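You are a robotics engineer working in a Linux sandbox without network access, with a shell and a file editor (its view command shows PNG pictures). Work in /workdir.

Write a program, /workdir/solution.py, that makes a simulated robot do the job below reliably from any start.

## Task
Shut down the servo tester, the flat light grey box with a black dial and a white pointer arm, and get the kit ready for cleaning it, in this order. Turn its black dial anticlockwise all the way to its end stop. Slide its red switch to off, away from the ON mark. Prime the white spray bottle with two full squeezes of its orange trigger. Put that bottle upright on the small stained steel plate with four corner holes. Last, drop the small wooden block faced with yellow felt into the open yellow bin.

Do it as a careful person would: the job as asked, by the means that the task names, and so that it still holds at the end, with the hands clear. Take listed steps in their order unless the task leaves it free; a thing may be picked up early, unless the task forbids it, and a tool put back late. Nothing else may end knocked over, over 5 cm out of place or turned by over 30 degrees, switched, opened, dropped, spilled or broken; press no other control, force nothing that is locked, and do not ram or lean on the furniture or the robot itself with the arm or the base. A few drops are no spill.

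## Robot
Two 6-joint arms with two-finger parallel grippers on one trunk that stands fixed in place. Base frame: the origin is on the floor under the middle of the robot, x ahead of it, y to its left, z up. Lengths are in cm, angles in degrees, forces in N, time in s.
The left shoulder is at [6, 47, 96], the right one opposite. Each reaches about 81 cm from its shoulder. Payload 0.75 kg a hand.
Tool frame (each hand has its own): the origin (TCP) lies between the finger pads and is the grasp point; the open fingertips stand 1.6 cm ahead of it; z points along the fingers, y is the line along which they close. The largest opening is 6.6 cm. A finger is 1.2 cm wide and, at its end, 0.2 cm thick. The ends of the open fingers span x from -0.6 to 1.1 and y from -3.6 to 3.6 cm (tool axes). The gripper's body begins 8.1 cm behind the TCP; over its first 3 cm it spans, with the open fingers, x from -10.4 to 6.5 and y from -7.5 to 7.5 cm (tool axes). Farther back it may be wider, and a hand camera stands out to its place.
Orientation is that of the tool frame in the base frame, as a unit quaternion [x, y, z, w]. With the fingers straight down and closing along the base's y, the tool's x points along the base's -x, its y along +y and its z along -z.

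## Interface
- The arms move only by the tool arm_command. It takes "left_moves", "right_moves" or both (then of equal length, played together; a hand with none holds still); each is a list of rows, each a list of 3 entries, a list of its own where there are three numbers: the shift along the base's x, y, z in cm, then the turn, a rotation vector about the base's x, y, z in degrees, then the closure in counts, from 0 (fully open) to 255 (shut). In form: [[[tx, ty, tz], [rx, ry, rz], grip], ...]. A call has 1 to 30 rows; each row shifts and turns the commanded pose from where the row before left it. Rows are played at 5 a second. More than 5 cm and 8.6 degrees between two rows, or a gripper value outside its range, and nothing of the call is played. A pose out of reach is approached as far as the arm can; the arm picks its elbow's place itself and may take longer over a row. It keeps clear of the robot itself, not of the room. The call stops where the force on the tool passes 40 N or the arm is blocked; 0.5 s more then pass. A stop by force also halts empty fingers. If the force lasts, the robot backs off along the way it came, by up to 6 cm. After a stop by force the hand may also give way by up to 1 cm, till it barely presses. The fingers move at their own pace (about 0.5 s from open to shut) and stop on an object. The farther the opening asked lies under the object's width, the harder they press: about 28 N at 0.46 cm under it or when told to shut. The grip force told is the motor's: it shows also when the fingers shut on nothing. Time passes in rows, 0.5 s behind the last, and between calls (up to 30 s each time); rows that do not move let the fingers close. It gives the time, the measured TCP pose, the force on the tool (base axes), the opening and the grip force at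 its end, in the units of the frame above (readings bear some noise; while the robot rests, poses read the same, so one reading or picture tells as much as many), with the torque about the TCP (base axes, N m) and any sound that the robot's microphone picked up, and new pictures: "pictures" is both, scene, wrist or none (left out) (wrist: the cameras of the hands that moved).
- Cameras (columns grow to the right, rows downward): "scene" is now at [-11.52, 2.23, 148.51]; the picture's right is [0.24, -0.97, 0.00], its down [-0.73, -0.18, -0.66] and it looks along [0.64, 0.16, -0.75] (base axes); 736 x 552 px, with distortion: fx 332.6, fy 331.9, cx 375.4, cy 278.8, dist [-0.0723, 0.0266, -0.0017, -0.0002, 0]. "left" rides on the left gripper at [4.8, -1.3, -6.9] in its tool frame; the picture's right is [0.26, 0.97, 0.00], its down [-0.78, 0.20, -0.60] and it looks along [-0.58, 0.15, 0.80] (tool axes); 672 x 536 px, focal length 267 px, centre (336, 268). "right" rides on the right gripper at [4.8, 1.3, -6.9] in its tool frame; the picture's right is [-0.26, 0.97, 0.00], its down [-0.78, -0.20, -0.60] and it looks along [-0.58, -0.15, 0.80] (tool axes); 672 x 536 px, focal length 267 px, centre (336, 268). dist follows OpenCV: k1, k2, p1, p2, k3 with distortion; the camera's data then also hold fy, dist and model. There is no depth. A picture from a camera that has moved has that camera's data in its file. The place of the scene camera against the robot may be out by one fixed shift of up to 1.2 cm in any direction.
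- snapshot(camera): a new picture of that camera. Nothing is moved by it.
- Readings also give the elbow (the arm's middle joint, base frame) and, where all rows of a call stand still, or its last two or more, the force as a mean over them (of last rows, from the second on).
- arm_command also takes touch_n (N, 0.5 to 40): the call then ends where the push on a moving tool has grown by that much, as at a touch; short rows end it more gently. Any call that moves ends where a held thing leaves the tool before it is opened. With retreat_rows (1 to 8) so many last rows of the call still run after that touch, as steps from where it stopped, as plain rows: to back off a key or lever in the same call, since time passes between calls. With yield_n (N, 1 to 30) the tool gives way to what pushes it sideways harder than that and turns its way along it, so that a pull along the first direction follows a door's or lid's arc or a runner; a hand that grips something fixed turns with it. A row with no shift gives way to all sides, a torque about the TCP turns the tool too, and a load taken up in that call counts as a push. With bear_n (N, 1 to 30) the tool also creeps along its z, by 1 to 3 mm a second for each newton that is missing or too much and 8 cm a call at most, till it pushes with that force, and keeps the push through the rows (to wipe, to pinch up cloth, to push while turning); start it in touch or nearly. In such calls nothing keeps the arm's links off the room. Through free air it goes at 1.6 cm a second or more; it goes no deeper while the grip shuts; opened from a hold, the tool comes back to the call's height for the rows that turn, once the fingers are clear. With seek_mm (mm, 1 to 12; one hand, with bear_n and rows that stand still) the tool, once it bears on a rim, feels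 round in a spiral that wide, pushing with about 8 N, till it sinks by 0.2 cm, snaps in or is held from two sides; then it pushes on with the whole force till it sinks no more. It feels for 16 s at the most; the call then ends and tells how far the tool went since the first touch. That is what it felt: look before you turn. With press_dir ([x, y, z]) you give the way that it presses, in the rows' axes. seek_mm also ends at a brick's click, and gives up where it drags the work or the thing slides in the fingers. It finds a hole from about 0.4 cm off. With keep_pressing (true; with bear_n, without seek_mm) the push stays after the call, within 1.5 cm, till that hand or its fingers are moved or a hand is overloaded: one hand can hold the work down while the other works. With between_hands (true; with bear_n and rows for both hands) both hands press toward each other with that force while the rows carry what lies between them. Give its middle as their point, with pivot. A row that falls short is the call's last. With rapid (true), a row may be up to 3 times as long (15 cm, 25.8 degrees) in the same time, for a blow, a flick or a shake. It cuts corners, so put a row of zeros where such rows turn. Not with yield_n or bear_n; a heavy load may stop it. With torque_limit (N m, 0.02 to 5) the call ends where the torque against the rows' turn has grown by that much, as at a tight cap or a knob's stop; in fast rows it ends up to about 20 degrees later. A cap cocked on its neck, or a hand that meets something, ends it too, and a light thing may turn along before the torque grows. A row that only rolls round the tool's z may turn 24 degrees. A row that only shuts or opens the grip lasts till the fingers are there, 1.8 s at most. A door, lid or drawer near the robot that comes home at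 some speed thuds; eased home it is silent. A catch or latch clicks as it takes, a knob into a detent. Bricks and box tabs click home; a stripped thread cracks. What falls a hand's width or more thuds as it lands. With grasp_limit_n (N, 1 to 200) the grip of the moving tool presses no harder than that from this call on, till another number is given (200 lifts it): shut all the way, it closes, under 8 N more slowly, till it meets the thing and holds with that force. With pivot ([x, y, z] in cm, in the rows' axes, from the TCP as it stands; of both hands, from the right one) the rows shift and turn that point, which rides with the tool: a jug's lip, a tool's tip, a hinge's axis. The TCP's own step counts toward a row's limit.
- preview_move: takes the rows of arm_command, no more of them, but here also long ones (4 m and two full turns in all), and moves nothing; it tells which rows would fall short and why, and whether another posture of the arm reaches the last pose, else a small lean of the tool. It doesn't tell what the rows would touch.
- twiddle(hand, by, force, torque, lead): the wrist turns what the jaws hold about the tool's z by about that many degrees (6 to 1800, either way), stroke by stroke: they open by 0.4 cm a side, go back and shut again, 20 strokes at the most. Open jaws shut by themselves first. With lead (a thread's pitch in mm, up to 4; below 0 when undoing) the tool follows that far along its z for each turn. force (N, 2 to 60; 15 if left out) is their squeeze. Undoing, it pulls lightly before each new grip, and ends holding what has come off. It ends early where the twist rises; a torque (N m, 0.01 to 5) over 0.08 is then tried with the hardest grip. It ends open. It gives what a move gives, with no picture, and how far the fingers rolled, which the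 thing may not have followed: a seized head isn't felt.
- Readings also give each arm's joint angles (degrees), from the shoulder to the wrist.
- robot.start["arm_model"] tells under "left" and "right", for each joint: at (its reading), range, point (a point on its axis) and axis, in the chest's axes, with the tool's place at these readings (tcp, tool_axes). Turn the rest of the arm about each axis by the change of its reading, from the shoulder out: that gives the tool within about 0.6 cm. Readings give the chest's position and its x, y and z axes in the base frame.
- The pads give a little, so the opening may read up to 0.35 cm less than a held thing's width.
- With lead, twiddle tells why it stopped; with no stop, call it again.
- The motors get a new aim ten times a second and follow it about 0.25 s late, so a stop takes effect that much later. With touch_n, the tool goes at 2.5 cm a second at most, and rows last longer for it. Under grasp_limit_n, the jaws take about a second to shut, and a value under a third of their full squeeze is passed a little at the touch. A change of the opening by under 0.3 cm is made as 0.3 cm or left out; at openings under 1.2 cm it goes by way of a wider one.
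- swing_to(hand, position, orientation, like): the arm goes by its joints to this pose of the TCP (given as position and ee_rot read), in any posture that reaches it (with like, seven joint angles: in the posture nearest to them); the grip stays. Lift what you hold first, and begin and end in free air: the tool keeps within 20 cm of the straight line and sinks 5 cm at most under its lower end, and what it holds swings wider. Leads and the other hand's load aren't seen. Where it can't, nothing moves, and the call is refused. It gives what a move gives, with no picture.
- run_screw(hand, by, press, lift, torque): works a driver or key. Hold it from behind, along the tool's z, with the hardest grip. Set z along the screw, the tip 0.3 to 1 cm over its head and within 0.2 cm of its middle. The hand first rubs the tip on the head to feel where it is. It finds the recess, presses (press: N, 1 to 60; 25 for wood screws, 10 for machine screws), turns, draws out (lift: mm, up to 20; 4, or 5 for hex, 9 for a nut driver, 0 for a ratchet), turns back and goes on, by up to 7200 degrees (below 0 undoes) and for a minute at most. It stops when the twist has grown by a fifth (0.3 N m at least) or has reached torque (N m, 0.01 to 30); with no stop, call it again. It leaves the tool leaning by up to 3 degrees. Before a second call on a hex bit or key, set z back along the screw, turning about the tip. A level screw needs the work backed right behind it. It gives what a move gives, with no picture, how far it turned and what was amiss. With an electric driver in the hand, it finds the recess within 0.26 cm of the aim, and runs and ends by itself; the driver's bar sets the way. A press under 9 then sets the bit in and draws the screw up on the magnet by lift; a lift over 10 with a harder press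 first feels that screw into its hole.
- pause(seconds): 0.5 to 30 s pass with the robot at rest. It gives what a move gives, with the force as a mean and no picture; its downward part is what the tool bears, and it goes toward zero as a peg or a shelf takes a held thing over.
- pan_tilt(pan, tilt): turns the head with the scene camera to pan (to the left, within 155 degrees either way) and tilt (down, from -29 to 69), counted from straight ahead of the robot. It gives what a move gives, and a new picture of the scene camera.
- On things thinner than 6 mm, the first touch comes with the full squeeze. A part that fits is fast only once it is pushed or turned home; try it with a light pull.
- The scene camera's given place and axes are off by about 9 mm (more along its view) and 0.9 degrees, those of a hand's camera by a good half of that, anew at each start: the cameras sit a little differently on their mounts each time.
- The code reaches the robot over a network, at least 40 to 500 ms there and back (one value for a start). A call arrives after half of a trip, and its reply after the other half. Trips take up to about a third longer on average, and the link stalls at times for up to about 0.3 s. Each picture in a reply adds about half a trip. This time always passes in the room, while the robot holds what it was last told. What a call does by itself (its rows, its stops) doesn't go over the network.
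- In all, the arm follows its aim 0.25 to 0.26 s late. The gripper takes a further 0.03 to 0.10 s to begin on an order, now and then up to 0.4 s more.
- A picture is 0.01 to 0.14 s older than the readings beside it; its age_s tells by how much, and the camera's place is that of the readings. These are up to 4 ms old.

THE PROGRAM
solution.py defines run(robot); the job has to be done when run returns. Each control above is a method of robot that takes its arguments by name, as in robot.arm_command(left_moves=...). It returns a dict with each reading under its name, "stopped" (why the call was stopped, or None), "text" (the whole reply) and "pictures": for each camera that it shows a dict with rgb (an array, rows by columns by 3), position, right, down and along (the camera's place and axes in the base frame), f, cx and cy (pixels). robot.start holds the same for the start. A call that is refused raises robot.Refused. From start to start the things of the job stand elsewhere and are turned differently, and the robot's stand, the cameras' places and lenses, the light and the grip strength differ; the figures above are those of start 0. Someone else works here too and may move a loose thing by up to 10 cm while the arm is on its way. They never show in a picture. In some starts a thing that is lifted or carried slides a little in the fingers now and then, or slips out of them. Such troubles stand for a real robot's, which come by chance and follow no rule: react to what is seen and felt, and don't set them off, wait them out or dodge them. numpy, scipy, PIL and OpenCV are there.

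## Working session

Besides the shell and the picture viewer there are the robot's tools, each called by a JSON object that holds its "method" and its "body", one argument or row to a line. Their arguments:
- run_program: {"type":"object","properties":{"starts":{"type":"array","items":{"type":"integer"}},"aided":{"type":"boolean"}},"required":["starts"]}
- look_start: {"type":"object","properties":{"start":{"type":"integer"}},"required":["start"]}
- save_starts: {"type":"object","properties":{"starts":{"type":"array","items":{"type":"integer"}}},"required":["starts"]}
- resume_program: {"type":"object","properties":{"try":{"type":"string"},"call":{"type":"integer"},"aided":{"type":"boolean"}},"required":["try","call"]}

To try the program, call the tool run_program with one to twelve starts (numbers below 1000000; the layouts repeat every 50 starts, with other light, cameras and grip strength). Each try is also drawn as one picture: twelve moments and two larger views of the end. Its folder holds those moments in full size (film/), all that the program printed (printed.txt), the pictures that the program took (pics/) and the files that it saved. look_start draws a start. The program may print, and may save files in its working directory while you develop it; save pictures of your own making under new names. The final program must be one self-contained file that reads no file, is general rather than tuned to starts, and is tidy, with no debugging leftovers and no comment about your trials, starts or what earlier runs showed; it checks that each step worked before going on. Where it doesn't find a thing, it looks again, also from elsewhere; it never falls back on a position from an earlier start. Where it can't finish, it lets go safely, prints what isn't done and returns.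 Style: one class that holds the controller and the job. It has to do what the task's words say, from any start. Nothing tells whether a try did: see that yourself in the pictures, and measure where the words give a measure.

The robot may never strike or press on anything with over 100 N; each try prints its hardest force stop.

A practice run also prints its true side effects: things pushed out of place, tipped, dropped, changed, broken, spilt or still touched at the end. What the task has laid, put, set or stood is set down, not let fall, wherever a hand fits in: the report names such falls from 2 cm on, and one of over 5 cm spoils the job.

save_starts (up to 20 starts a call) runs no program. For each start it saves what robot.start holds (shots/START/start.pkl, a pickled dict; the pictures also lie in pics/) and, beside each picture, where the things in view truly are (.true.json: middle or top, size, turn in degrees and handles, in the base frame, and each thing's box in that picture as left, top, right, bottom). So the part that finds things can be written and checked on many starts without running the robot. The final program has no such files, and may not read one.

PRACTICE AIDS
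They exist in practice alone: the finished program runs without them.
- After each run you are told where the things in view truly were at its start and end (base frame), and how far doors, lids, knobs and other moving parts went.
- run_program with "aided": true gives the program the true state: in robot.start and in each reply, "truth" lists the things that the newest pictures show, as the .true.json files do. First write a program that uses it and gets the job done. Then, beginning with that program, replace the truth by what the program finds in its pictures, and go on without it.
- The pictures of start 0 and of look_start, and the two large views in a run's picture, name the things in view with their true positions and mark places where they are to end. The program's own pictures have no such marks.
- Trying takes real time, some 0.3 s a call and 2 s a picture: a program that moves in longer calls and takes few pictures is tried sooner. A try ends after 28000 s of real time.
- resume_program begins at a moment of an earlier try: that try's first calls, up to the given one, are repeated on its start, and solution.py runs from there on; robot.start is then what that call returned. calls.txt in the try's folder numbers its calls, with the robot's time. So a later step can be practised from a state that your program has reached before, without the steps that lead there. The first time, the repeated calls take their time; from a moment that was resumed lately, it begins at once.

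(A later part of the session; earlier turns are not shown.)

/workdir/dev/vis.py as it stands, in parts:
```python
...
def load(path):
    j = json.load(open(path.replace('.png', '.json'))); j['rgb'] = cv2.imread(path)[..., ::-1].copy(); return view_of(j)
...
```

{"method": "run_program", "body": {
  "starts": [40,41,42,43,44,45,46,47,48,49]
}}

```text
start 40: the program ran to its end; ended at 239 s after 209 calls; force stops 0; side effects: none; picture: runs/050_start40/film.png
truly, at the start (base frame, cm): servo dial middle [42.4, -31.1, 94.3], turned to 80.0 degrees (shut 0.0, open 120.0); servo tester switch middle [40.6, -27.6, 93.8], slid to 1.0 (shut 0.0, open 1.0); flux remover bottle trigger middle [48.4, -10.6, 108.0], turned to -0.0 degrees (shut 0.0, open 20.0); flux remover bottle middle [50.9, -8.8, 101.2], turned 35.0 degrees; steel plate middle [47.0, 7.0, 90.2], turned -90.0 degrees; felt block middle [35.2, 5.8, 91.8], turned 56.0 degrees; parts bin middle [38.6, 34.4, 92.6], turned -11.0 degrees; sanding block middle [39.0, 51.0, 91.5], turned -85.0 degrees; vice jaw middle [31.1, 72.0, 97.0], slid to 0.0 (shut 0.0, open 8.0); sweep key middle [39.5, -34.2, 93.4], slid to -0.0 (shut 0.0, open 0.2); vice screw bar middle [23.6, 72.0, 94.6], turned to 0.0 degrees (shut 0.0, open 200.0); printed panel middle [52.0, 51.0, 90.6], turned -87.0 degrees; servo tester middle [43.0, -35.0, 92.7], turned -90.0 degrees; servo horn middle [43.6, -39.8, 95.8], turned to 20.1 degrees (shut -70.0, open 70.0); servo middle [60.7, 53.0, 92.0], turned -96.0 degrees; servo middle [60.7, 60.5, 92.0], turned -88.0 degrees
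truly, at the end (base frame, cm): servo dial middle [41.7, -31.3, 94.3], turned to 0.0 degrees (shut 0.0, open 120.0); servo tester switch middle [38.8, -27.9, 93.8], slid to -0.0 (shut 0.0, open 1.0); flux remover bottle trigger middle [43.8, 5.1, 108.5], turned to -0.0 degrees (shut 0.0, open 20.0); flux remover bottle middle [46.3, 6.9, 101.7], turned 36.0 degrees; steel plate middle [47.0, 7.0, 90.2], turned -90.0 degrees; felt block middle [39.1, 33.9, 92.2], turned -16.0 degrees; parts bin middle [38.6, 34.3, 92.6], turned -11.0 degrees; sanding block middle [39.0, 51.0, 91.5], turned -85.0 degrees; vice jaw middle [31.1, 72.0, 97.0], slid to 0.0 (shut 0.0, open 8.0); servo horn middle [42.9, -38.9, 95.8], turned to -60.0 degrees (shut -70.0, open 70.0); vice screw bar middle [23.6, 72.0, 94.6], turned to 0.0 degrees (shut 0.0, open 200.0); sweep key middle [39.0, -34.5, 93.4], slid to -0.0 (shut 0.0, open 0.2); servo tester middle [42.5, -35.2, 92.7], turned -88.0 degrees; printed panel middle [52.0, 51.0, 90.6], turned -87.0 degrees; test key middle [57.9, -46.0, 93.0], slid to -0.0 (shut 0.0, open 0.2); spare fuse middle [58.0, -55.5, 91.8], turned -90.0 degrees
truly, parts that move: servo dial turns from 0 (shut) to 120 (open) degrees: 80 at the start, 0 to 80.6 on the way, 0 at the end; servo tester switch slides from 0 (shut) to 10 (open) mm: 10 at the start, -0 to 10 on the way, -0 at the end; flux remover bottle trigger turns from 0 (shut) to 20 (open) degrees: -0 at the start, -0 to 20 on the way, -0 at the end; vice jaw slides from 0 (shut) to 80 (open) mm: 0 at the start, 0 to 0 on the way, 0 at the end; sweep key slides from 0 (shut) to 2 (open) mm: -0 at the start, -0 to -0 on the way, -0 at the end; vice screw bar turns from 0 (shut) to 200 (open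) degrees: 0 at the start, 0 to 0 on the way, 0 at the end; servo horn turns from -70 (shut) to 70 (open) degrees: 20.1 at the start, -60 to 20.5 on the way, -60 at the end; test key slides from 0 (shut) to 2 (open) mm: -0 at the start, -0 to -0 on the way, -0 at the end
All done.

start 41: the program ran to its end; ended at 199 s after 166 calls; force stops 0; side effects: none; picture: runs/050_start41/film.png
truly, at the start (base frame, cm): servo dial middle [52.4, -31.1, 94.3], turned to 80.0 degrees (shut 0.0, open 120.0); servo tester switch middle [50.6, -27.6, 93.8], slid to 1.0 (shut 0.0, open 1.0); flux remover bottle trigger middle [59.6, -22.5, 108.0], turned to -0.0 degrees (shut 0.0, open 20.0); flux remover bottle middle [58.8, -19.5, 101.2], turned 105.0 degrees; steel plate middle [57.0, 7.0, 90.2], turned -90.0 degrees; felt block middle [45.7, 1.0, 91.8], turned 8.0 degrees; parts bin middle [54.8, 23.5, 92.6], turned 13.0 degrees; sanding block middle [49.0, 51.0, 91.5], turned -85.0 degrees; vice screw bar middle [33.6, 72.0, 94.6], turned to 0.0 degrees (shut 0.0, open 200.0); vice jaw middle [41.1, 72.0, 97.0], slid to 0.0 (shut 0.0, open 8.0); wire brush middle [46.5, -87.0, 92.0], turned -88.0 degrees; printed panel middle [62.0, 51.0, 90.6], turned -87.0 degrees
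truly, at the end (base frame, cm): servo dial middle [52.3, -31.0, 94.3], turned to 0.0 degrees (shut 0.0, open 120.0); servo tester switch middle [49.5, -27.5, 93.8], slid to -0.0 (shut 0.0, open 1.0); flux remover bottle trigger middle [60.1, 7.1, 108.5], turned to -0.0 degrees (shut 0.0, open 20.0); flux remover bottle middle [57.6, 8.9, 101.7], turned 144.0 degrees; steel plate middle [57.0, 7.0, 90.2], turned -90.0 degrees; felt block middle [54.4, 23.3, 92.2], turned 13.0 degrees; parts bin middle [54.8, 23.5, 92.6], turned 13.0 degrees; vice screw bar middle [33.6, 72.0, 94.6], turned to 0.0 degrees (shut 0.0, open 200.0); vice jaw middle [41.1, 72.0, 97.0], slid to 0.0 (shut 0.0, open 8.0); sanding block middle [49.0, 51.0, 91.5], turned -85.0 degrees; servo horn middle [53.1, -38.6, 95.8], turned to -60.0 degrees (shut -70.0, open 70.0); sweep key middle [49.4, -34.1, 93.4], slid to -0.0 (shut 0.0, open 0.2); servo tester middle [52.8, -34.9, 92.7], turned -91.0 degrees; printed panel middle [62.0, 51.0, 90.6], turned -87.0 degrees
truly, parts that move: servo dial turns from 0 (shut) to 120 (open) degrees: 80 at the start, 0 to 80 on the way, 0 at the end; servo tester switch slides from 0 (shut) to 10 (open) mm: 10 at the start, -0 to 10 on the way, -0 at the end; flux remover bottle trigger turns from 0 (shut) to 20 (open) degrees: -0 at the start, -0 to 20 on the way, -0 at the end; vice screw bar turns from 0 (shut) to 200 (open) degrees: 0 at the start, 0 to 0 on the way, 0 at the end; vice jaw slides from 0 (shut) to 80 (open) mm: 0 at the start, 0 to 0 on the way, 0 at the end; servo horn turns from -70 (shut) to 70 (open) degrees: 20 at the start, -60 to 20 on the way, -60 at the end; sweep key slides from 0 (shut) to 2 (open) mm: -0 at the start, -0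 to -0 on the way, -0 at the end; test key slides from 0 (shut) to 2 (open) mm: -0 at the start, -0 to -0 on the way, -0 at the end
All done.

start 42: the program ran to its end; ended at 235 s after 204 calls; force stops 0; side effects: none; picture: runs/050_start42/film.png
truly, at the start (base frame, cm): servo dial middle [57.4, -21.1, 94.3], turned to 80.0 degrees (shut 0.0, open 120.0); servo tester switch middle [55.6, -17.6, 93.8], slid to 1.0 (shut 0.0, open 1.0); flux remover bottle trigger middle [56.7, 4.8, 108.0], turned to -0.0 degrees (shut 0.0, open 20.0); flux remover bottle middle [53.6, 4.9, 101.2], turned 179.0 degrees; steel plate middle [62.0, 17.0, 90.2], turned -90.0 degrees; felt block middle [47.9, 22.9, 91.8], turned 57.0 degrees; parts bin middle [63.6, 40.4, 92.6], turned 6.0 degrees; sweep key middle [54.5, -24.2, 93.4], slid to -0.0 (shut 0.0, open 0.2); servo tester middle [58.0, -25.0, 92.7], turned -90.0 degrees; servo horn middle [58.6, -29.8, 95.8], turned to 20.1 degrees (shut -70.0, open 70.0)
truly, at the end (base frame, cm): servo dial middle [55.9, -21.4, 94.3], turned to 0.0 degrees (shut 0.0, open 120.0); servo tester switch middle [52.9, -18.1, 93.8], slid to 0.0 (shut 0.0, open 1.0); flux remover bottle middle [63.4, 17.5, 101.7], turned -169.0 degrees; steel plate middle [62.0, 17.0, 90.2], turned -90.0 degrees; felt block middle [63.9, 39.9, 92.2], turned 6.0 degrees; parts bin middle [63.6, 40.4, 92.6], turned 6.0 degrees; sanding block middle [54.5, 63.5, 91.5], turned -87.0 degrees; servo horn middle [57.4, -28.9, 95.8], turned to -60.0 degrees (shut -70.0, open 70.0)
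truly, parts that move: servo dial turns from 0 (shut) to 120 (open) degrees: 80 at the start, 0 to 80 on the way, 0 at the end; servo tester switch slides from 0 (shut) to 10 (open) mm: 10 at the start, -0 to 10 on the way, 0 at the end; flux remover bottle trigger turns from 0 (shut) to 20 (open) degrees: -0 at the start, -0 to 20 on the way, -0 at the end; sweep key slides from 0 (shut) to 2 (open) mm: -0 at the start, -0 to -0 on the way, -0 at the end; servo horn turns from -70 (shut) to 70 (open) degrees: 20.1 at the start, -60 to 20.1 on the way, -60 at the end; test key slides from 0 (shut) to 2 (open) mm: -0 at the start, -0 to -0 on the way, -0 at the end; vice jaw slides from 0 (shut) to 80 (open) mm: 0 at the start, 0 to 0 on the way, 0 at the end; output key slides from 0 (shut) to 2 (open) mm: -0 at the start, -0 to -0 on the way, -0 at the end
Setback (drop the block into the bin): the block is not where it was
All done.

start 43: the program ran to its end; ended at 304 s after 264 calls; force stops 0; side effects: none; picture: runs/050_start43/film.png
truly, at the start (base frame, cm): servo dial middle [52.4, -31.1, 94.3], turned to 80.0 degrees (shut 0.0, open 120.0); servo tester switch middle [50.6, -27.6, 93.8], slid to 1.0 (shut 0.0, open 1.0); flux remover bottle trigger middle [45.9, -17.8, 108.0], turned to -0.0 degrees (shut 0.0, open 20.0); flux remover bottle middle [44.5, -15.1, 101.2], turned 117.0 degrees; steel plate middle [57.2, 4.0, 90.2], turned 89.0 degrees; felt block middle [45.3, 4.4, 91.8], turned 57.0 degrees; parts bin middle [46.9, 31.2, 92.6], turned -112.0 degrees; sanding block middle [49.0, 51.0, 91.5], turned -85.0 degrees; vice screw bar middle [33.6, 72.0, 94.6], turned to 0.0 degrees (shut 0.0, open 200.0); vice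 jaw middle [41.1, 72.0, 97.0], slid to 0.0 (shut 0.0, open 8.0); sweep key middle [49.5, -34.2, 93.4], slid to -0.0 (shut 0.0, open 0.2); servo tester middle [53.0, -35.0, 92.7], turned -90.0 degrees; servo horn middle [53.6, -39.8, 95.8], turned to 20.1 degrees (shut -70.0, open 70.0); printed panel middle [62.0, 51.0, 90.6], turned -87.0 degrees
truly, at the end (base frame, cm): servo dial middle [51.4, -31.6, 94.3], turned to 0.0 degrees (shut 0.0, open 120.0); servo tester switch middle [48.4, -28.2, 93.8], slid to -0.0 (shut 0.0, open 1.0); flux remover bottle trigger middle [58.6, 0.5, 108.5], turned to -0.0 degrees (shut 0.0, open 20.0); flux remover bottle middle [57.1, 3.2, 101.7], turned 119.0 degrees; steel plate middle [57.2, 4.0, 90.2], turned 89.0 degrees; felt block middle [46.8, 31.5, 92.2], turned 68.0 degrees; parts bin middle [46.9, 31.2, 92.6], turned -112.0 degrees; vice screw bar middle [33.6, 72.0, 94.6], turned to 0.0 degrees (shut 0.0, open 200.0); vice jaw middle [41.1, 72.0, 97.0], slid to 0.0 (shut 0.0, open 8.0); sanding block middle [49.0, 51.0, 91.5], turned -85.0 degrees; servo horn middle [52.7, -39.1, 95.8], turned to -60.0 degrees (shut -70.0, open 70.0); sweep key middle [48.7, -34.8, 93.4], slid to -0.0 (shut 0.0, open 0.2); servo tester middle [52.2, -35.4, 92.7], turned -87.0 degrees; printed panel middle [62.0, 51.0, 90.6], turned -87.0 degrees
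truly, parts that move: servo dial turns from 0 (shut) to 120 (open) degrees: 80 at the start, 0 to 80 on the way, 0 at the end; servo tester switch slides from 0 (shut) to 10 (open) mm: 10 at the start, -0 to 10 on the way, -0 at the end; flux remover bottle trigger turns from 0 (shut) to 20 (open) degrees: -0 at the start, -0 to 20 on the way, -0 at the end; vice screw bar turns from 0 (shut) to 200 (open) degrees: 0 at the start, 0 to 0 on the way, 0 at the end; vice jaw slides from 0 (shut) to 80 (open) mm: 0 at the start, 0 to 0 on the way, 0 at the end; sweep key slides from 0 (shut) to 2 (open) mm: -0 at the start, -0 to -0 on the way, -0 at the end; servo horn turns from -70 (shut) to 70 (open) degrees: 20.1 at the start, -60 to 20.1 on the way, -60 at the end; test key slides from 0 (shut) to 2 (open) mm: -0 at the start, -0 to -0 on the way, -0 at the end
Setback (turn the dial to its stop): stopped in row 4 (right hand): the held thing left the tool; the commanded pose is now the measured one
Setback (turn the dial to its stop): stopped in row 4 (right hand): the held thing left the tool; the commanded pose is now the measured one
All done.

start 44: the program ran to its end; ended at 253 s after 178 calls; force stops 0; side effects: none; picture: runs/050_start44/film.png
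truly, at the start (base frame, cm): servo dial middle [42.4, -21.1, 94.3], turned to 80.0 degrees (shut 0.0, open 120.0); servo tester switch middle [40.6, -17.6, 93.8], slid to 1.0 (shut 0.0, open 1.0); flux remover bottle trigger middle [51.2, -4.9, 108.0], turned to -0.0 degrees (shut 0.0, open 20.0); flux remover bottle middle [48.3, -5.9, 101.2], turned -160.0 degrees; steel plate middle [47.0, 17.0, 90.2], turned -90.0 degrees; felt block middle [34.3, 14.6, 91.8], turned -134.0 degrees; parts bin middle [48.1, 34.1, 92.6], turned -79.0 degrees; sweep key middle [39.5, -24.2, 93.4], slid to -0.0 (shut 0.0, open 0.2); servo tester middle [43.0, -25.0, 92.7], turned -90.0 degrees; servo horn middle [43.6, -29.8, 95.8], turned to 20.0 degrees (shut -70.0, open 70.0); drive gear middle [60.5, 25.0, 90.7], turned -90.0 degrees
truly, at the end (base frame, cm): servo dial middle [42.1, -21.4, 94.3], turned to 0.0 degrees (shut 0.0, open 120.0); servo tester switch middle [39.2, -18.0, 93.8], slid to -0.0 (shut 0.0, open 1.0); flux remover bottle trigger middle [46.1, 21.4, 108.5], turned to -0.0 degrees (shut 0.0, open 20.0); flux remover bottle middle [46.5, 18.3, 101.7], turned -82.0 degrees; steel plate middle [47.0, 17.0, 90.2], turned -90.0 degrees; felt block middle [48.0, 34.3, 92.2], turned 100.0 degrees; parts bin middle [48.1, 34.1, 92.6], turned -79.0 degrees; sanding block middle [39.0, 61.0, 91.5], turned -85.0 degrees; servo horn middle [43.2, -29.0, 95.8], turned to -60.0 degrees (shut -70.0, open 70.0); vice jaw middle [31.1, 82.0, 97.0], slid to 0.0 (shut 0.0, open 8.0); printed panel middle [52.0, 61.0, 90.6], turned -87.0 degrees; sweep key middle [39.3, -24.6, 93.4], slid to -0.0 (shut 0.0, open 0.2); wire brush middle [36.5, -77.0, 92.0], turned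 -88.0 degrees; spare fuse middle [58.0, -50.0, 91.8], turned -90.0 degrees; spare fuse middle [58.0, -54.5, 91.8], turned -90.0 degrees; servo tester middle [42.8, -25.3, 92.7], turned -88.0 degrees
truly, parts that move: servo dial turns from 0 (shut) to 120 (open) degrees: 80 at the start, -0 to 80.1 on the way, 0 at the end; servo tester switch slides from 0 (shut) to 10 (open) mm: 10 at the start, -0 to 10 on the way, -0 at the end; flux remover bottle trigger turns from 0 (shut) to 20 (open) degrees: -0 at the start, -0 to 20 on the way, -0 at the end; sweep key slides from 0 (shut) to 2 (open) mm: -0 at the start, -0 to -0 on the way, -0 at the end; servo horn turns from -70 (shut) to 70 (open) degrees: 20 at the start, -60 to 20 on the way, -60 at the end; test key slides from 0 (shut) to 2 (open) mm: -0 at the start, -0 to -0 on the way, -0 at the end; vice jaw slides from 0 (shut) to 80 (open) mm: 0 at the start, 0 to 0 on the way, 0 at the end; vice screw bar turns from 0 (shut) to 200 (open) degrees: 0 at the start, 0 to 0 on the way, 0 at the end
All done.

start 45: the program ran to its end; ended at 223 s after 190 calls; force stops 0; side effects: none; picture: runs/050_start45/film.png
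truly, at the start (base frame, cm): servo dial middle [57.4, -21.1, 94.3], turned to 80.0 degrees (shut 0.0, open 120.0); servo tester switch middle [55.6, -17.6, 93.8], slid to 1.0 (shut 0.0, open 1.0); flux remover bottle trigger middle [52.0, 2.3, 108.0], turned to -0.0 degrees (shut 0.0, open 20.0); flux remover bottle middle [52.9, -0.6, 101.2], turned -73.0 degrees; steel plate middle [62.0, 17.0, 90.2], turned -90.0 degrees; felt block middle [47.8, 19.7, 91.8], turned -104.0 degrees; parts bin middle [51.2, 36.8, 92.6], turned -36.0 degrees; wire brush middle [51.5, -77.0, 92.0], turned -88.0 degrees
truly, at the end (base frame, cm): servo dial middle [56.5, -21.4, 94.3], turned to 0.0 degrees (shut 0.0, open 120.0); servo tester switch middle [53.6, -18.0, 93.8], slid to 0.0 (shut 0.0, open 1.0); flux remover bottle trigger middle [56.3, 17.1, 108.5], turned to -0.0 degrees (shut 0.0, open 20.0); flux remover bottle middle [59.3, 17.4, 101.7], turned 5.0 degrees; steel plate middle [62.0, 17.0, 90.2], turned -90.0 degrees; felt block middle [50.8, 37.4, 92.2], turned -35.0 degrees; parts bin middle [51.2, 36.8, 92.6], turned -36.0 degrees; sanding block middle [54.0, 61.0, 91.5], turned -85.0 degrees; servo horn middle [57.6, -29.0, 95.8], turned to -60.0 degrees (shut -70.0, open 70.0)
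truly, parts that move: servo dial turns from 0 (shut) to 120 (open) degrees: 80 at the start, -0 to 80 on the way, 0 at the end; servo tester switch slides from 0 (shut) to 10 (open) mm: 10 at the start, -0 to 10 on the way, 0 at the end; flux remover bottle trigger turns from 0 (shut) to 20 (open) degrees: -0 at the start, -0 to 20 on the way, -0 at the end; servo horn turns from -70 (shut) to 70 (open) degrees: 20 at the start, -60 to 20 on the way, -60 at the end; vice jaw slides from 0 (shut) to 80 (open) mm: 0 at the start, 0 to 0 on the way, 0 at the end; sweep key slides from 0 (shut) to 2 (open) mm: -0 at the start, -0 to -0 on the way, -0 at the end; test key slides from 0 (shut) to 2 (open) mm: -0 at the start, -0 to -0 on the way, -0 at the end; output key slides from 0 (shut) to 2 (open) mm: -0 at the start, -0 to -0 on the way, -0 at the end
All done.

start 46: the program ran to its end; ended at 326 s after 218 calls; force stops 0; side effects: none; picture: runs/050_start46/film.png
truly, at the start (base frame, cm): servo dial middle [42.4, -31.1, 94.3], turned to 80.0 degrees (shut 0.0, open 120.0); servo tester switch middle [40.6, -27.6, 93.8], slid to 1.0 (shut 0.0, open 1.0); flux remover bottle trigger middle [47.0, -5.9, 108.0], turned to -0.0 degrees (shut 0.0, open 20.0); flux remover bottle middle [47.7, -8.9, 101.2], turned -77.0 degrees; steel plate middle [45.1, 5.8, 90.2], turned 85.0 degrees; felt block middle [33.0, 3.1, 91.8], turned 63.0 degrees; parts bin middle [43.4, 26.6, 92.6], turned -156.0 degrees; sanding block middle [39.0, 51.0, 91.5], turned -85.0 degrees; sweep key middle [39.5, -34.2, 93.4], slid to -0.0 (shut 0.0, open 0.2); vice jaw middle [31.1, 72.0, 97.0], slid to 0.0 (shut 0.0, open 8.0); servo tester middle [43.0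, -35.0, 92.7], turned -90.0 degrees; servo horn middle [43.6, -39.8, 95.8], turned to 20.1 degrees (shut -70.0, open 70.0); vice screw bar middle [23.6, 72.0, 94.6], turned to 0.0 degrees (shut 0.0, open 200.0); printed panel middle [52.0, 51.0, 90.6], turned -87.0 degrees; servo middle [60.7, 53.0, 92.0], turned -96.0 degrees; servo middle [60.7, 60.5, 92.0], turned -88.0 degrees
truly, at the end (base frame, cm): servo dial middle [42.0, -30.8, 94.3], turned to 0.0 degrees (shut 0.0, open 120.0); servo tester switch middle [39.1, -27.4, 93.8], slid to -0.0 (shut 0.0, open 1.0); flux remover bottle trigger middle [43.8, 10.6, 108.5], turned to -0.0 degrees (shut 0.0, open 20.0); flux remover bottle middle [44.2, 7.5, 101.7], turned -82.0 degrees; steel plate middle [45.1, 5.8, 90.2], turned 85.0 degrees; felt block middle [43.6, 26.4, 92.2], turned 19.0 degrees; parts bin middle [43.3, 26.7, 92.6], turned -156.0 degrees; sanding block middle [39.0, 51.0, 91.5], turned -85.0 degrees; servo horn middle [43.0, -38.5, 95.8], turned to -60.0 degrees (shut -70.0, open 70.0); sweep key middle [39.1, -34.0, 93.4], slid to -0.0 (shut 0.0, open 0.2); servo tester middle [42.7, -34.7, 92.7], turned -89.0 degrees; printed panel middle [52.0, 51.0, 90.6], turned -87.0 degrees; test key middle [57.9, -46.0, 93.0], slid to -0.0 (shut 0.0, open 0.2); spare fuse middle [58.0, -55.5, 91.8], turned -90.0 degrees; spare fuse middle [58.0, -60.0, 91.8], turned -90.0 degrees; spare fuse middle [58.0, -64.5, 91.8], turned -90.0 degrees
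truly, parts that move: servo dial turns from 0 (shut) to 120 (open) degrees: 80 at the start, -0 to 80.4 on the way, 0 at the end; servo tester switch slides from 0 (shut) to 10 (open) mm: 10 at the start, -0 to 10 on the way, -0 at the end; flux remover bottle trigger turns from 0 (shut) to 20 (open) degrees: -0 at the start, -0 to 20 on the way, -0 at the end; sweep key slides from 0 (shut) to 2 (open) mm: -0 at the start, -0 to -0 on the way, -0 at the end; vice jaw slides from 0 (shut) to 80 (open) mm: 0 at the start, 0 to 0 on the way, 0 at the end; servo horn turns from -70 (shut) to 70 (open) degrees: 20.1 at the start, -60 to 20.4 on the way, -60 at the end; vice screw bar turns from 0 (shut) to 200 (open) degrees: 0 at the start, 0 to 0 on the way, 0 at the end; test key slides from 0 (shut) to 2 (open) mm: -0 at the start, -0 to -0 on the way, -0 at the end
Setback (turn the dial to its stop): stopped in row 4 (right hand): the held thing left the tool; the commanded pose is now the measured one
All done.

start 47: the program ran to its end; ended at 247 s after 217 calls; force stops 0; side effects: none; picture: runs/050_start47/film.png
truly, at the start (base frame, cm): servo dial middle [47.4, -16.1, 94.3], turned to 80.0 degrees (shut 0.0, open 120.0); servo tester switch middle [45.6, -12.6, 93.8], slid to 1.0 (shut 0.0, open 1.0); flux remover bottle trigger middle [43.1, -2.7, 108.0], turned to -0.0 degrees (shut 0.0, open 20.0); flux remover bottle middle [45.5, -4.7, 101.2], turned -41.0 degrees; steel plate middle [52.0, 22.0, 90.2], turned -90.0 degrees; felt block middle [42.8, 10.3, 91.8], turned -173.0 degrees; parts bin middle [41.9, 24.5, 92.6], turned -92.0 degrees; wire brush middle [41.5, -72.0, 92.0], turned -88.0 degrees; sweep key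 middle [44.5, -19.2, 93.4], slid to -0.0 (shut 0.0, open 0.2); pliers middle [62.7, -64.6, 90.8], turned -90.0 degrees
truly, at the end (base frame, cm): servo dial middle [46.8, -16.2, 94.3], turned to 0.0 degrees (shut 0.0, open 120.0); servo tester switch middle [43.8, -12.8, 93.8], slid to -0.0 (shut 0.0, open 1.0); flux remover bottle trigger middle [49.6, 19.6, 108.5], turned to -0.0 degrees (shut 0.0, open 20.0); flux remover bottle middle [52.1, 21.4, 101.7], turned 35.0 degrees; steel plate middle [52.0, 22.0, 90.2], turned -90.0 degrees; felt block middle [42.0, 25.5, 92.2], turned 80.0 degrees; parts bin middle [41.9, 24.5, 92.6], turned -92.0 degrees; sanding block middle [44.0, 66.0, 91.5], turned -85.0 degrees; wire brush middle [41.5, -72.0, 92.0], turned -88.0 degrees; servo horn middle [47.9, -23.8, 95.8], turned to -60.0 degrees (shut -70.0, open 70.0); vice jaw middle [36.1, 87.0, 97.0], slid to 0.0 (shut 0.0, open 8.0); printed panel middle [57.0, 66.0, 90.6], turned -87.0 degrees; spare fuse middle [63.0, -49.5, 91.8], turned -90.0 degrees; sweep key middle [44.0, -19.4, 93.4], slid to -0.0 (shut 0.0, open 0.2); spare fuse middle [63.0, -45.0, 91.8], turned -90.0 degrees
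truly, parts that move: servo dial turns from 0 (shut) to 120 (open) degrees: 80 at the start, -0 to 80.1 on the way, 0 at the end; servo tester switch slides from 0 (shut) to 10 (open) mm: 10 at the start, -0 to 10 on the way, -0 at the end; flux remover bottle trigger turns from 0 (shut) to 20 (open) degrees: -0 at the start, -0 to 20 on the way, -0 at the end; sweep key slides from 0 (shut) to 2 (open) mm: -0 at the start, -0 to -0 on the way, -0 at the end; servo horn turns from -70 (shut) to 70 (open) degrees: 20 at the start, -60 to 20 on the way, -60 at the end; vice jaw slides from 0 (shut) to 80 (open) mm: 0 at the start, 0 to 0 on the way, 0 at the end; vice screw bar turns from 0 (shut) to 200 (open) degrees: 0 at the start, 0 to 0 on the way, 0 at the end; test key slides from 0 (shut) to 2 (open) mm: -0 at the start, -0 to -0 on the way, -0 at the end
Setback (drop the block into the bin): the bin is not where it was
Setback (drop the block into the bin): the block is not where it was
All done.

start 48: the program ran to its end; ended at 279 s after 212 calls; force stops 0; side effects: none; picture: runs/050_start48/film.png
truly, at the start (base frame, cm): servo dial middle [57.4, -21.1, 94.3], turned to 80.0 degrees (shut 0.0, open 120.0); servo tester switch middle [55.6, -17.6, 93.8], slid to 1.0 (shut 0.0, open 1.0); flux remover bottle trigger middle [59.9, -9.0, 108.0], turned to -0.0 degrees (shut 0.0, open 20.0); flux remover bottle middle [57.3, -7.3, 101.2], turned 147.0 degrees; steel plate middle [62.0, 17.0, 90.2], turned -90.0 degrees; felt block middle [48.3, 8.6, 91.8], turned 16.0 degrees; parts bin middle [51.0, 25.0, 92.6], turned -79.0 degrees; sweep key middle [54.5, -24.2, 93.4], slid to -0.0 (shut 0.0, open 0.2); servo tester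 middle [58.0, -25.0, 92.7], turned -90.0 degrees; servo horn middle [58.6, -29.8, 95.8], turned to 20.1 degrees (shut -70.0, open 70.0)
truly, at the end (base frame, cm): servo dial middle [55.9, -21.3, 94.3], turned to 0.0 degrees (shut 0.0, open 120.0); servo tester switch middle [52.8, -18.1, 93.8], slid to -0.0 (shut 0.0, open 1.0); flux remover bottle trigger middle [64.5, 17.0, 108.5], turned to -0.0 degrees (shut 0.0, open 20.0); flux remover bottle middle [61.5, 17.4, 101.7], turned 173.0 degrees; steel plate middle [62.0, 17.0, 90.2], turned -90.0 degrees; felt block middle [50.6, 25.2, 92.2], turned -78.0 degrees; parts bin middle [51.0, 25.0, 92.6], turned -79.0 degrees; sanding block middle [54.0, 61.0, 91.5], turned -85.0 degrees; vice screw bar middle [38.6, 82.0, 94.6], turned to 0.0 degrees (shut 0.0, open 200.0); vice jaw middle [46.1, 82.0, 97.0], slid to 0.0 (shut 0.0, open 8.0); servo horn middle [57.4, -28.8, 95.8], turned to -60.0 degrees (shut -70.0, open 70.0)
truly, parts that move: servo dial turns from 0 (shut) to 120 (open) degrees: 80 at the start, 0 to 80 on the way, 0 at the end; servo tester switch slides from 0 (shut) to 10 (open) mm: 10 at the start, -0 to 10 on the way, -0 at the end; flux remover bottle trigger turns from 0 (shut) to 20 (open) degrees: -0 at the start, -0 to 20 on the way, -0 at the end; sweep key slides from 0 (shut) to 2 (open) mm: -0 at the start, -0 to -0 on the way, -0 at the end; servo horn turns from -70 (shut) to 70 (open) degrees: 20.1 at the start, -60 to 20.1 on the way, -60 at the end; vice jaw slides from 0 (shut) to 80 (open) mm: 0 at the start, 0 to 0 on the way, 0 at the end; vice screw bar turns from 0 (shut) to 200 (open) degrees: 0 at the start, 0 to 0 on the way, 0 at the end; test key slides from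 0 (shut) to 2 (open) mm: -0 at the start, -0 to -0 on the way, -0 at the end
All done.

start 49: the program ran to its end; ended at 250 s after 199 calls; force stops 0; side effects: none; picture: runs/050_start49/film.png
truly, at the start (base frame, cm): servo dial middle [42.4, -31.1, 94.3], turned to 80.0 degrees (shut 0.0, open 120.0); servo tester switch middle [40.6, -27.6, 93.8], slid to 1.0 (shut 0.0, open 1.0); flux remover bottle trigger middle [50.8, -10.5, 108.0], turned to -0.0 degrees (shut 0.0, open 20.0); flux remover bottle middle [53.2, -12.4, 101.2], turned -38.0 degrees; steel plate middle [46.8, 4.9, 90.2], turned -79.0 degrees; felt block middle [34.0, 13.8, 91.8], turned -124.0 degrees; parts bin middle [41.5, 33.6, 92.6], turned 2.0 degrees; sanding block middle [39.0, 51.0, 91.5], turned -85.0 degrees; sweep key middle [39.5, -34.2, 93.4], slid to -0.0 (shut 0.0, open 0.2); servo horn middle [43.6, -39.8, 95.8], turned to 20.1 degrees (shut -70.0, open 70.0); vice jaw middle [31.1, 72.0, 97.0], slid to 0.0 (shut 0.0, open 8.0); servo tester middle [43.0, -35.0, 92.7], turned -90.0 degrees; vice screw bar middle [23.6, 72.0, 94.6], turned to 0.0 degrees (shut 0.0, open 200.0); printed panel middle [52.0, 51.0, 90.6], turned -87.0 degrees; servo middle [60.7, 53.0, 92.0], turned -96.0 degrees; servo middle [60.7, 60.5, 92.0], turned -88.0 degrees
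truly, at the end (base frame, cm): servo dial middle [42.2, -31.3, 94.3], turned to 0.0 degrees (shut 0.0, open 120.0); servo tester switch middle [39.3, -27.9, 93.8], slid to -0.0 (shut 0.0, open 1.0); flux remover bottle trigger middle [43.2, 8.2, 108.5], turned to -0.0 degrees (shut 0.0, open 20.0); flux remover bottle middle [45.5, 6.3, 101.7], turned -39.0 degrees; steel plate middle [46.8, 4.9, 90.2], turned -79.0 degrees; felt block middle [42.4, 33.8, 92.2], turned -10.0 degrees; parts bin middle [41.5, 33.6, 92.6], turned 2.0 degrees; sanding block middle [39.0, 51.0, 91.5], turned -85.0 degrees; vice jaw middle [31.1, 72.0, 97.0], slid to 0.0 (shut 0.0, open 8.0); servo horn middle [43.2, -38.9, 95.8], turned to -60.0 degrees (shut -70.0, open 70.0); vice screw bar middle [23.6, 72.0, 94.6], turned to 0.0 degrees (shut 0.0, open 200.0); sweep key middle [39.4, -34.5, 93.4], slid to -0.0 (shut 0.0, open 0.2); servo tester middle [42.9, -35.2, 92.7], turned -89.0 degrees; printed panel middle [52.0, 51.0, 90.6], turned -87.0 degrees; test key middle [57.9, -46.0, 93.0], slid to -0.0 (shut 0.0, open 0.2); spare fuse middle [58.0, -55.5, 91.8], turned -90.0 degrees
truly, parts that move: servo dial turns from 0 (shut) to 120 (open) degrees: 80 at the start, -0 to 81 on the way, 0 at the end; servo tester switch slides from 0 (shut) to 10 (open) mm: 10 at the start, -0 to 10 on the way, -0 at the end; flux remover bottle trigger turns from 0 (shut) to 20 (open) degrees: -0 at the start, -0 to 20 on the way, -0 at the end; sweep key slides from 0 (shut) to 2 (open) mm: -0 at the start, -0 to -0 on the way, -0 at the end; servo horn turns from -70 (shut) to 70 (open) degrees: 20.1 at the start, -60 to 20.8 on the way, -60 at the end; vice jaw slides from 0 (shut) to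 80 (open) mm: 0 at the start, 0 to 0 on the way, 0 at the end; vice screw bar turns from 0 (shut) to 200 (open) degrees: 0 at the start, 0 to 0 on the way, 0 at the end; test key slides from 0 (shut) to 2 (open) mm: -0 at the start, -0 to -0 on the way, -0 at the end
Setback (turn the dial to its stop): stopped in row 4 (right hand): the held thing left the tool; the commanded pose is now the measured one
All done.
```

View /workdir/runs/050_start45/film.png

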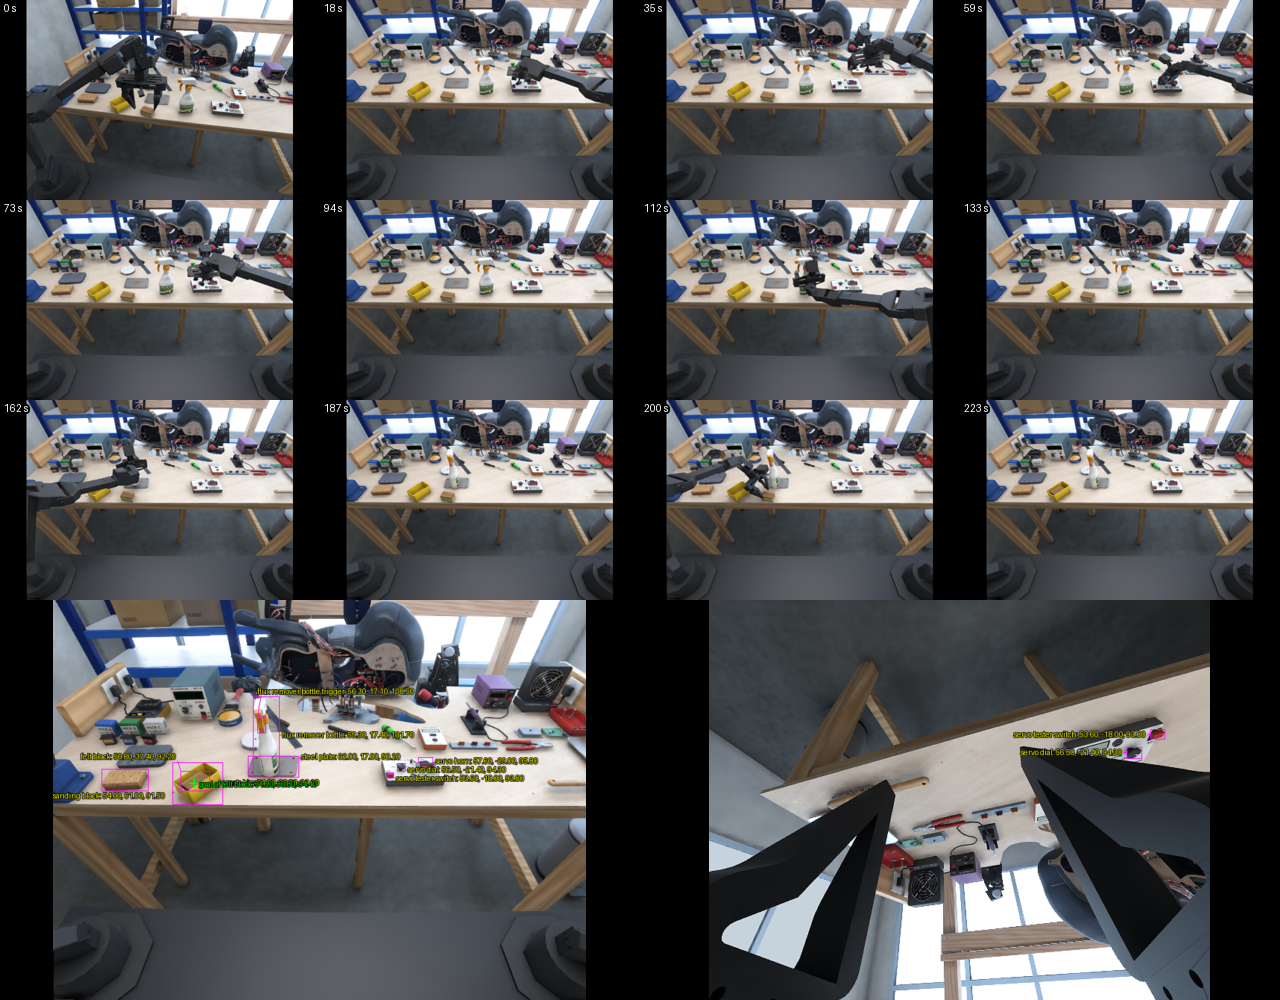

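```bash
cd /workdir; ls runs/050_start45 runs/050_start45/film; grep -n "def plate_model" -A12 solution.py; grep -n "def bottle_model" -A22 solution.py; python - <<'E'
import json,glob
f=sorted(glob.glob('/workdir/shots/*/**/*.true.json',recursive=True))[0]
d=json.load(open(f))
d=d if isinstance(d,list) else d.get('things',d)
for t in d:
    if any(k in str(t) for k in ('plate','bottle')): print(t)
E
```

```text
runs/050_start45:
calls.txt
film
film.png
pics
printed.txt
solution.py

runs/050_start45/film:
00_0s.png
01_18s.png
02_35s.png
03_59s.png
04_73s.png
05_94s.png
06_112s.png
07_133s.png
08_162s.png
09_187s.png
10_200s.png
11_223s.png
181:def plate_model():
182-    holes = [lathe(x, y, [(0.3, 0.38), (0.51, 0.38)], 'black') for x in (-5.9, 5.9) for y in (-3.5, 3.5)]
183-    return [slab((-7.35, 7.35), (-4.85, 4.85), (0, 0.5), 'steel', 1.2)] + holes
184-
185-
186-def block_model(roll=0):
187-    """Lying on its felt or, rolled about its length, on another side."""
188-    felt = slab((-3.42, 3.42), (-2.12, 2.12), (0, 2.2), 'felt', 0.1).points
189-    wood = np.vstack([slab((-3.5, 3.5), (-2.25, 2.25), (2.2, 3.4), 'wood', 0.35).points,
190-                      slab((-3.2, 3.2), (-1.95, 1.95), (3.6, 3.7), 'wood', 0.2).points])
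191-    if not roll:
192-        return [solid(felt, 'felt'), solid(wood, 'wood')]
193-    lie = shift(0, 0, 2.25 if roll % 180 else 1.85) @ turn('x', roll) @ shift(0, 0, -1.85)
165:def bottle_model():
166-    """Origin under the neck, x toward the nozzle."""
167-    body = [(0, 3.8, 2.25), (0.5, 4.16, 2.6), (7.92, 4.16, 2.6), (8.77, 3.93, 2.46), (13.79, 1.38, 1.47)]
168-    tail = [(-3.95, 18.59), (-3.44, 18.13), (-1.67, 19.24), (-2.31, 22.2), (-3.14, 21.47)]
169-    head = [(-1.67, 19.24), (0.99, 19.44), (4.34, 20.52), (4.34, 22.24), (4.17, 22.5), (-2.31, 22.2)]
170-    return [lathe(0, 0, body, 'white', 2.3),
171-            lathe(0, 0, [(12, 1.41), (16.36, 1.41)], 'white'),
172-            prism(tail, 1.08, 'white'),
173-            prism(head, 1.08, 'white'),
174-            lathe(0, 0, [(18, 1.0), (19.5, 1.0)], 'orange'),
175-            lathe(0, 0, [(16.36, 1.6), (18.13, 1.6)], 'orange'),
176-            slab((4.24, 5.76), (-0.7, 0.7), (20.85, 22.25), 'orange'),
177-            prism([(3.19, 20.3), (3.97, 20.3), (4.65, 17.68), (4.06, 17.68)], 0.58, 'orange'),
178-            prism([(3.94, 15.69), (4.35, 15.69), (4.65, 17.68), (4.06, 17.68)], 0.58, 'orange')]
179-
180-
181-def plate_model():
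182-    holes = [lathe(x, y, [(0.3, 0.38), (0.51, 0.38)], 'black') for x in (-5.9, 5.9) for y in (-3.5, 3.5)]
183-    return [slab((-7.35, 7.35), (-4.85, 4.85), (0, 0.5), 'steel', 1.2)] + holes
184-
185-
186-def block_model(roll=0):
187-    """Lying on its felt or, rolled about its length, on another side."""
{'name': 'flux remover bottle trigger', 'centre': [40.7, -3.9, 108.0], 'handles': [[40.0, -4.2, 107.5]], 'moves': 'turns', 'axis': [0.43, -0.9, 0.0], 'pivot': [41.0, -3.7, 110.3], 'now': -0.0, 'shut_open': [0.0, 20.0]}
{'name': 'flux remover bottle', 'centre': [43.4, -2.6, 101.2], 'size': [9.9, 5.2, 22.5], 'yaw': 25.0, 'tilt': 0, 'foot_top_z': [90.0, 112.5], 'box': [63, 336, 117, 368]}
{'name': 'steel plate', 'centre': [52.0, 12.0, 90.2], 'size': [14.7, 9.7, 0.5], 'yaw': -90.0, 'tilt': 0, 'foot_top_z': [90.0, 90.5], 'box': [261, 258, 358, 316]}
```

```bash
cd /workdir && rm -f m.png && python - <<'E'
import numpy as np, glob
from PIL import Image, ImageDraw
D={40:((46.3,6.9,36),(47,7,-90)),41:((57.6,8.9,144),(57,7,-90)),42:((63.4,17.5,-169),(62,17,-90)),43:((57.1,3.2,119),(57.2,4,89)),
44:((46.5,18.3,-82),(47,17,-90)),45:((59.3,17.4,5),(62,17,-90)),46:((44.2,7.5,-82),(45.1,5.8,85)),47:((52.1,21.4,35),(52,22,-90)),48:((61.5,17.4,173),(62,17,-90)),49:((45.5,6.3,-39),(46.8,4.9,-79))}
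R=lambda a:np.array([[np.cos(np.radians(a)),-np.sin(np.radians(a))],[np.sin(np.radians(a)),np.cos(np.radians(a))]])
t=np.linspace(0,2*np.pi,90)
for k,(b,p) in D.items():
    c=np.array(b[:2])+R(b[2])@[0.8,0]
    foot=c+(R(b[2])@np.array([3.8*np.cos(t),2.25*np.sin(t)])).T
    loc=(foot-p[:2])@R(p[2]); cl=(c-p[:2])@R(p[2])
    print(k,'foot centre on plate',cl.round(1),'edge margin %.1f'%(np.array([7.35,4.85])-abs(loc)).min())
W=Image.new('RGB',(2*760,5*280))
for i,k in enumerate(D):
    f=sorted(glob.glob(f'runs/050_start{k}/film/11_*.png'))[0]
    im=Image.open(f).convert('RGB'); w,h=im.size
    im=im.crop((int(w*.15),int(h*.2),int(w*.87),int(h*.2+w*.72*280/760)+30)).resize((760,280),Image.LANCZOS)
    ImageDraw.Draw(im).text((4,4),str(k),fill=(255,0,0))
    W.paste(im,((i%2)*760,(i//2)*280))
print(w,h); W.save('m.png')
E
```

```text
40 foot centre on plate [-0.4 -0.1] edge margin 1.5
41 foot centre on plate [-2.4 -0. ] edge margin 1.5
42 foot centre on plate [-0.3  0.6] edge margin 0.5
43 foot centre on plate [-0.1  0.5] edge margin 1.6
44 foot centre on plate [-0.5 -0.4] edge margin 2.2
45 foot centre on plate [-0.5 -1.9] edge margin -0.8
46 foot centre on plate [0.8 0.9] edge margin 1.6
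47 foot centre on plate [0.1 0.8] edge margin 0.7
48 foot centre on plate [-0.5 -1.3] edge margin -0.2
49 foot centre on plate [-1.  -0.5] edge margin 1.4
640 400
```

View /workdir/m.png

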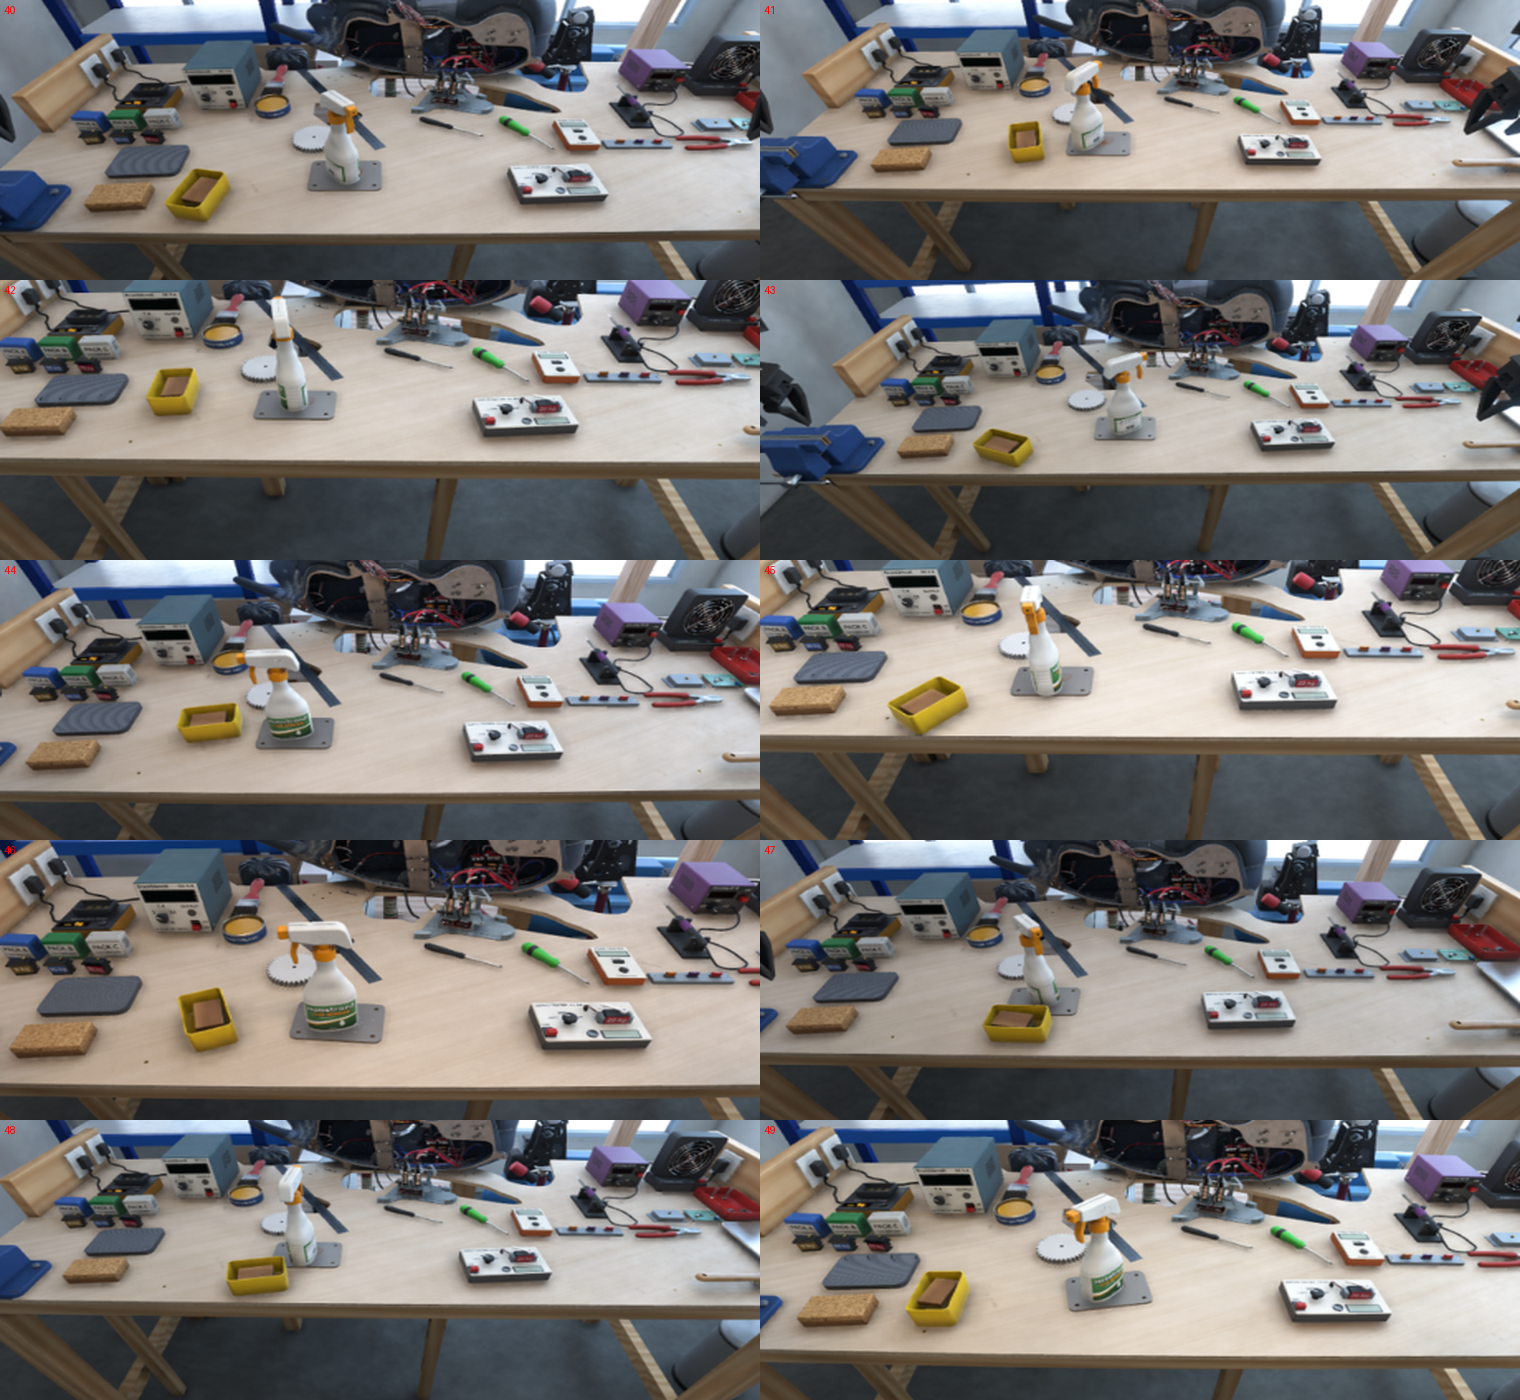

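```bash
cd /workdir && head -c 900 runs/050_start43/calls.txt; echo ...; for k in 43 46 49; do echo == $k; grep -n -i -B4 -A2 "left the tool" runs/050_start$k/calls.txt | cut -c1-260; done; for k in 40 41 42 43 44 45 46 47 48 49; do echo $k clicks $(grep -c -i click runs/050_start$k/calls.txt); done
```

```text
1 2.0 s swing_to
2 3.3 s swing_to
3 4.4 s swing_to
4 5.6 s pan_tilt
5 5.7 s snapshot
6 9.9 s arm_command
7 11.4 s swing_to
8 12.5 s swing_to
9 12.6 s snapshot
10 14.4 s arm_command
11 15.4 s arm_command
12 15.5 s snapshot
13 16.7 s arm_command
14 16.8 s snapshot
15 17.9 s arm_command
16 18.9 s arm_command
17 19.7 s arm_command
18 20.5 s arm_command
19 22.7 s arm_command
20 23.8 s pause
21 25.6 s arm_command
22 27.4 s arm_command
23 29.4 s arm_command
24 30.8 s swing_to
25 31.9 s swing_to
26 32.0 s snapshot
27 34.5 s arm_command
28 35.9 s swing_to
29 37.0 s swing_to
30 37.1 s snapshot
31 38.9 s arm_command
32 40.1 s arm_command
33 40.2 s snapshot
34 41.5 s arm_command
35 41.6 s snapshot
36 42.6 s arm_command
37 43.6 s arm_command
38 44.4 s arm_command
39 46.6 s arm_command
40 47.7 s pause
41 49.5 s arm_command
42 51.4 s arm_command
43 53.4 s arm_command
44 54.7 s swing_to
45 55.8 s swing_...
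== 43
== 46
== 49
40 clicks 0
41 clicks 0
42 clicks 0
43 clicks 0
44 clicks 0
45 clicks 0
46 clicks 0
47 clicks 0
48 clicks 0
49 clicks 0
```

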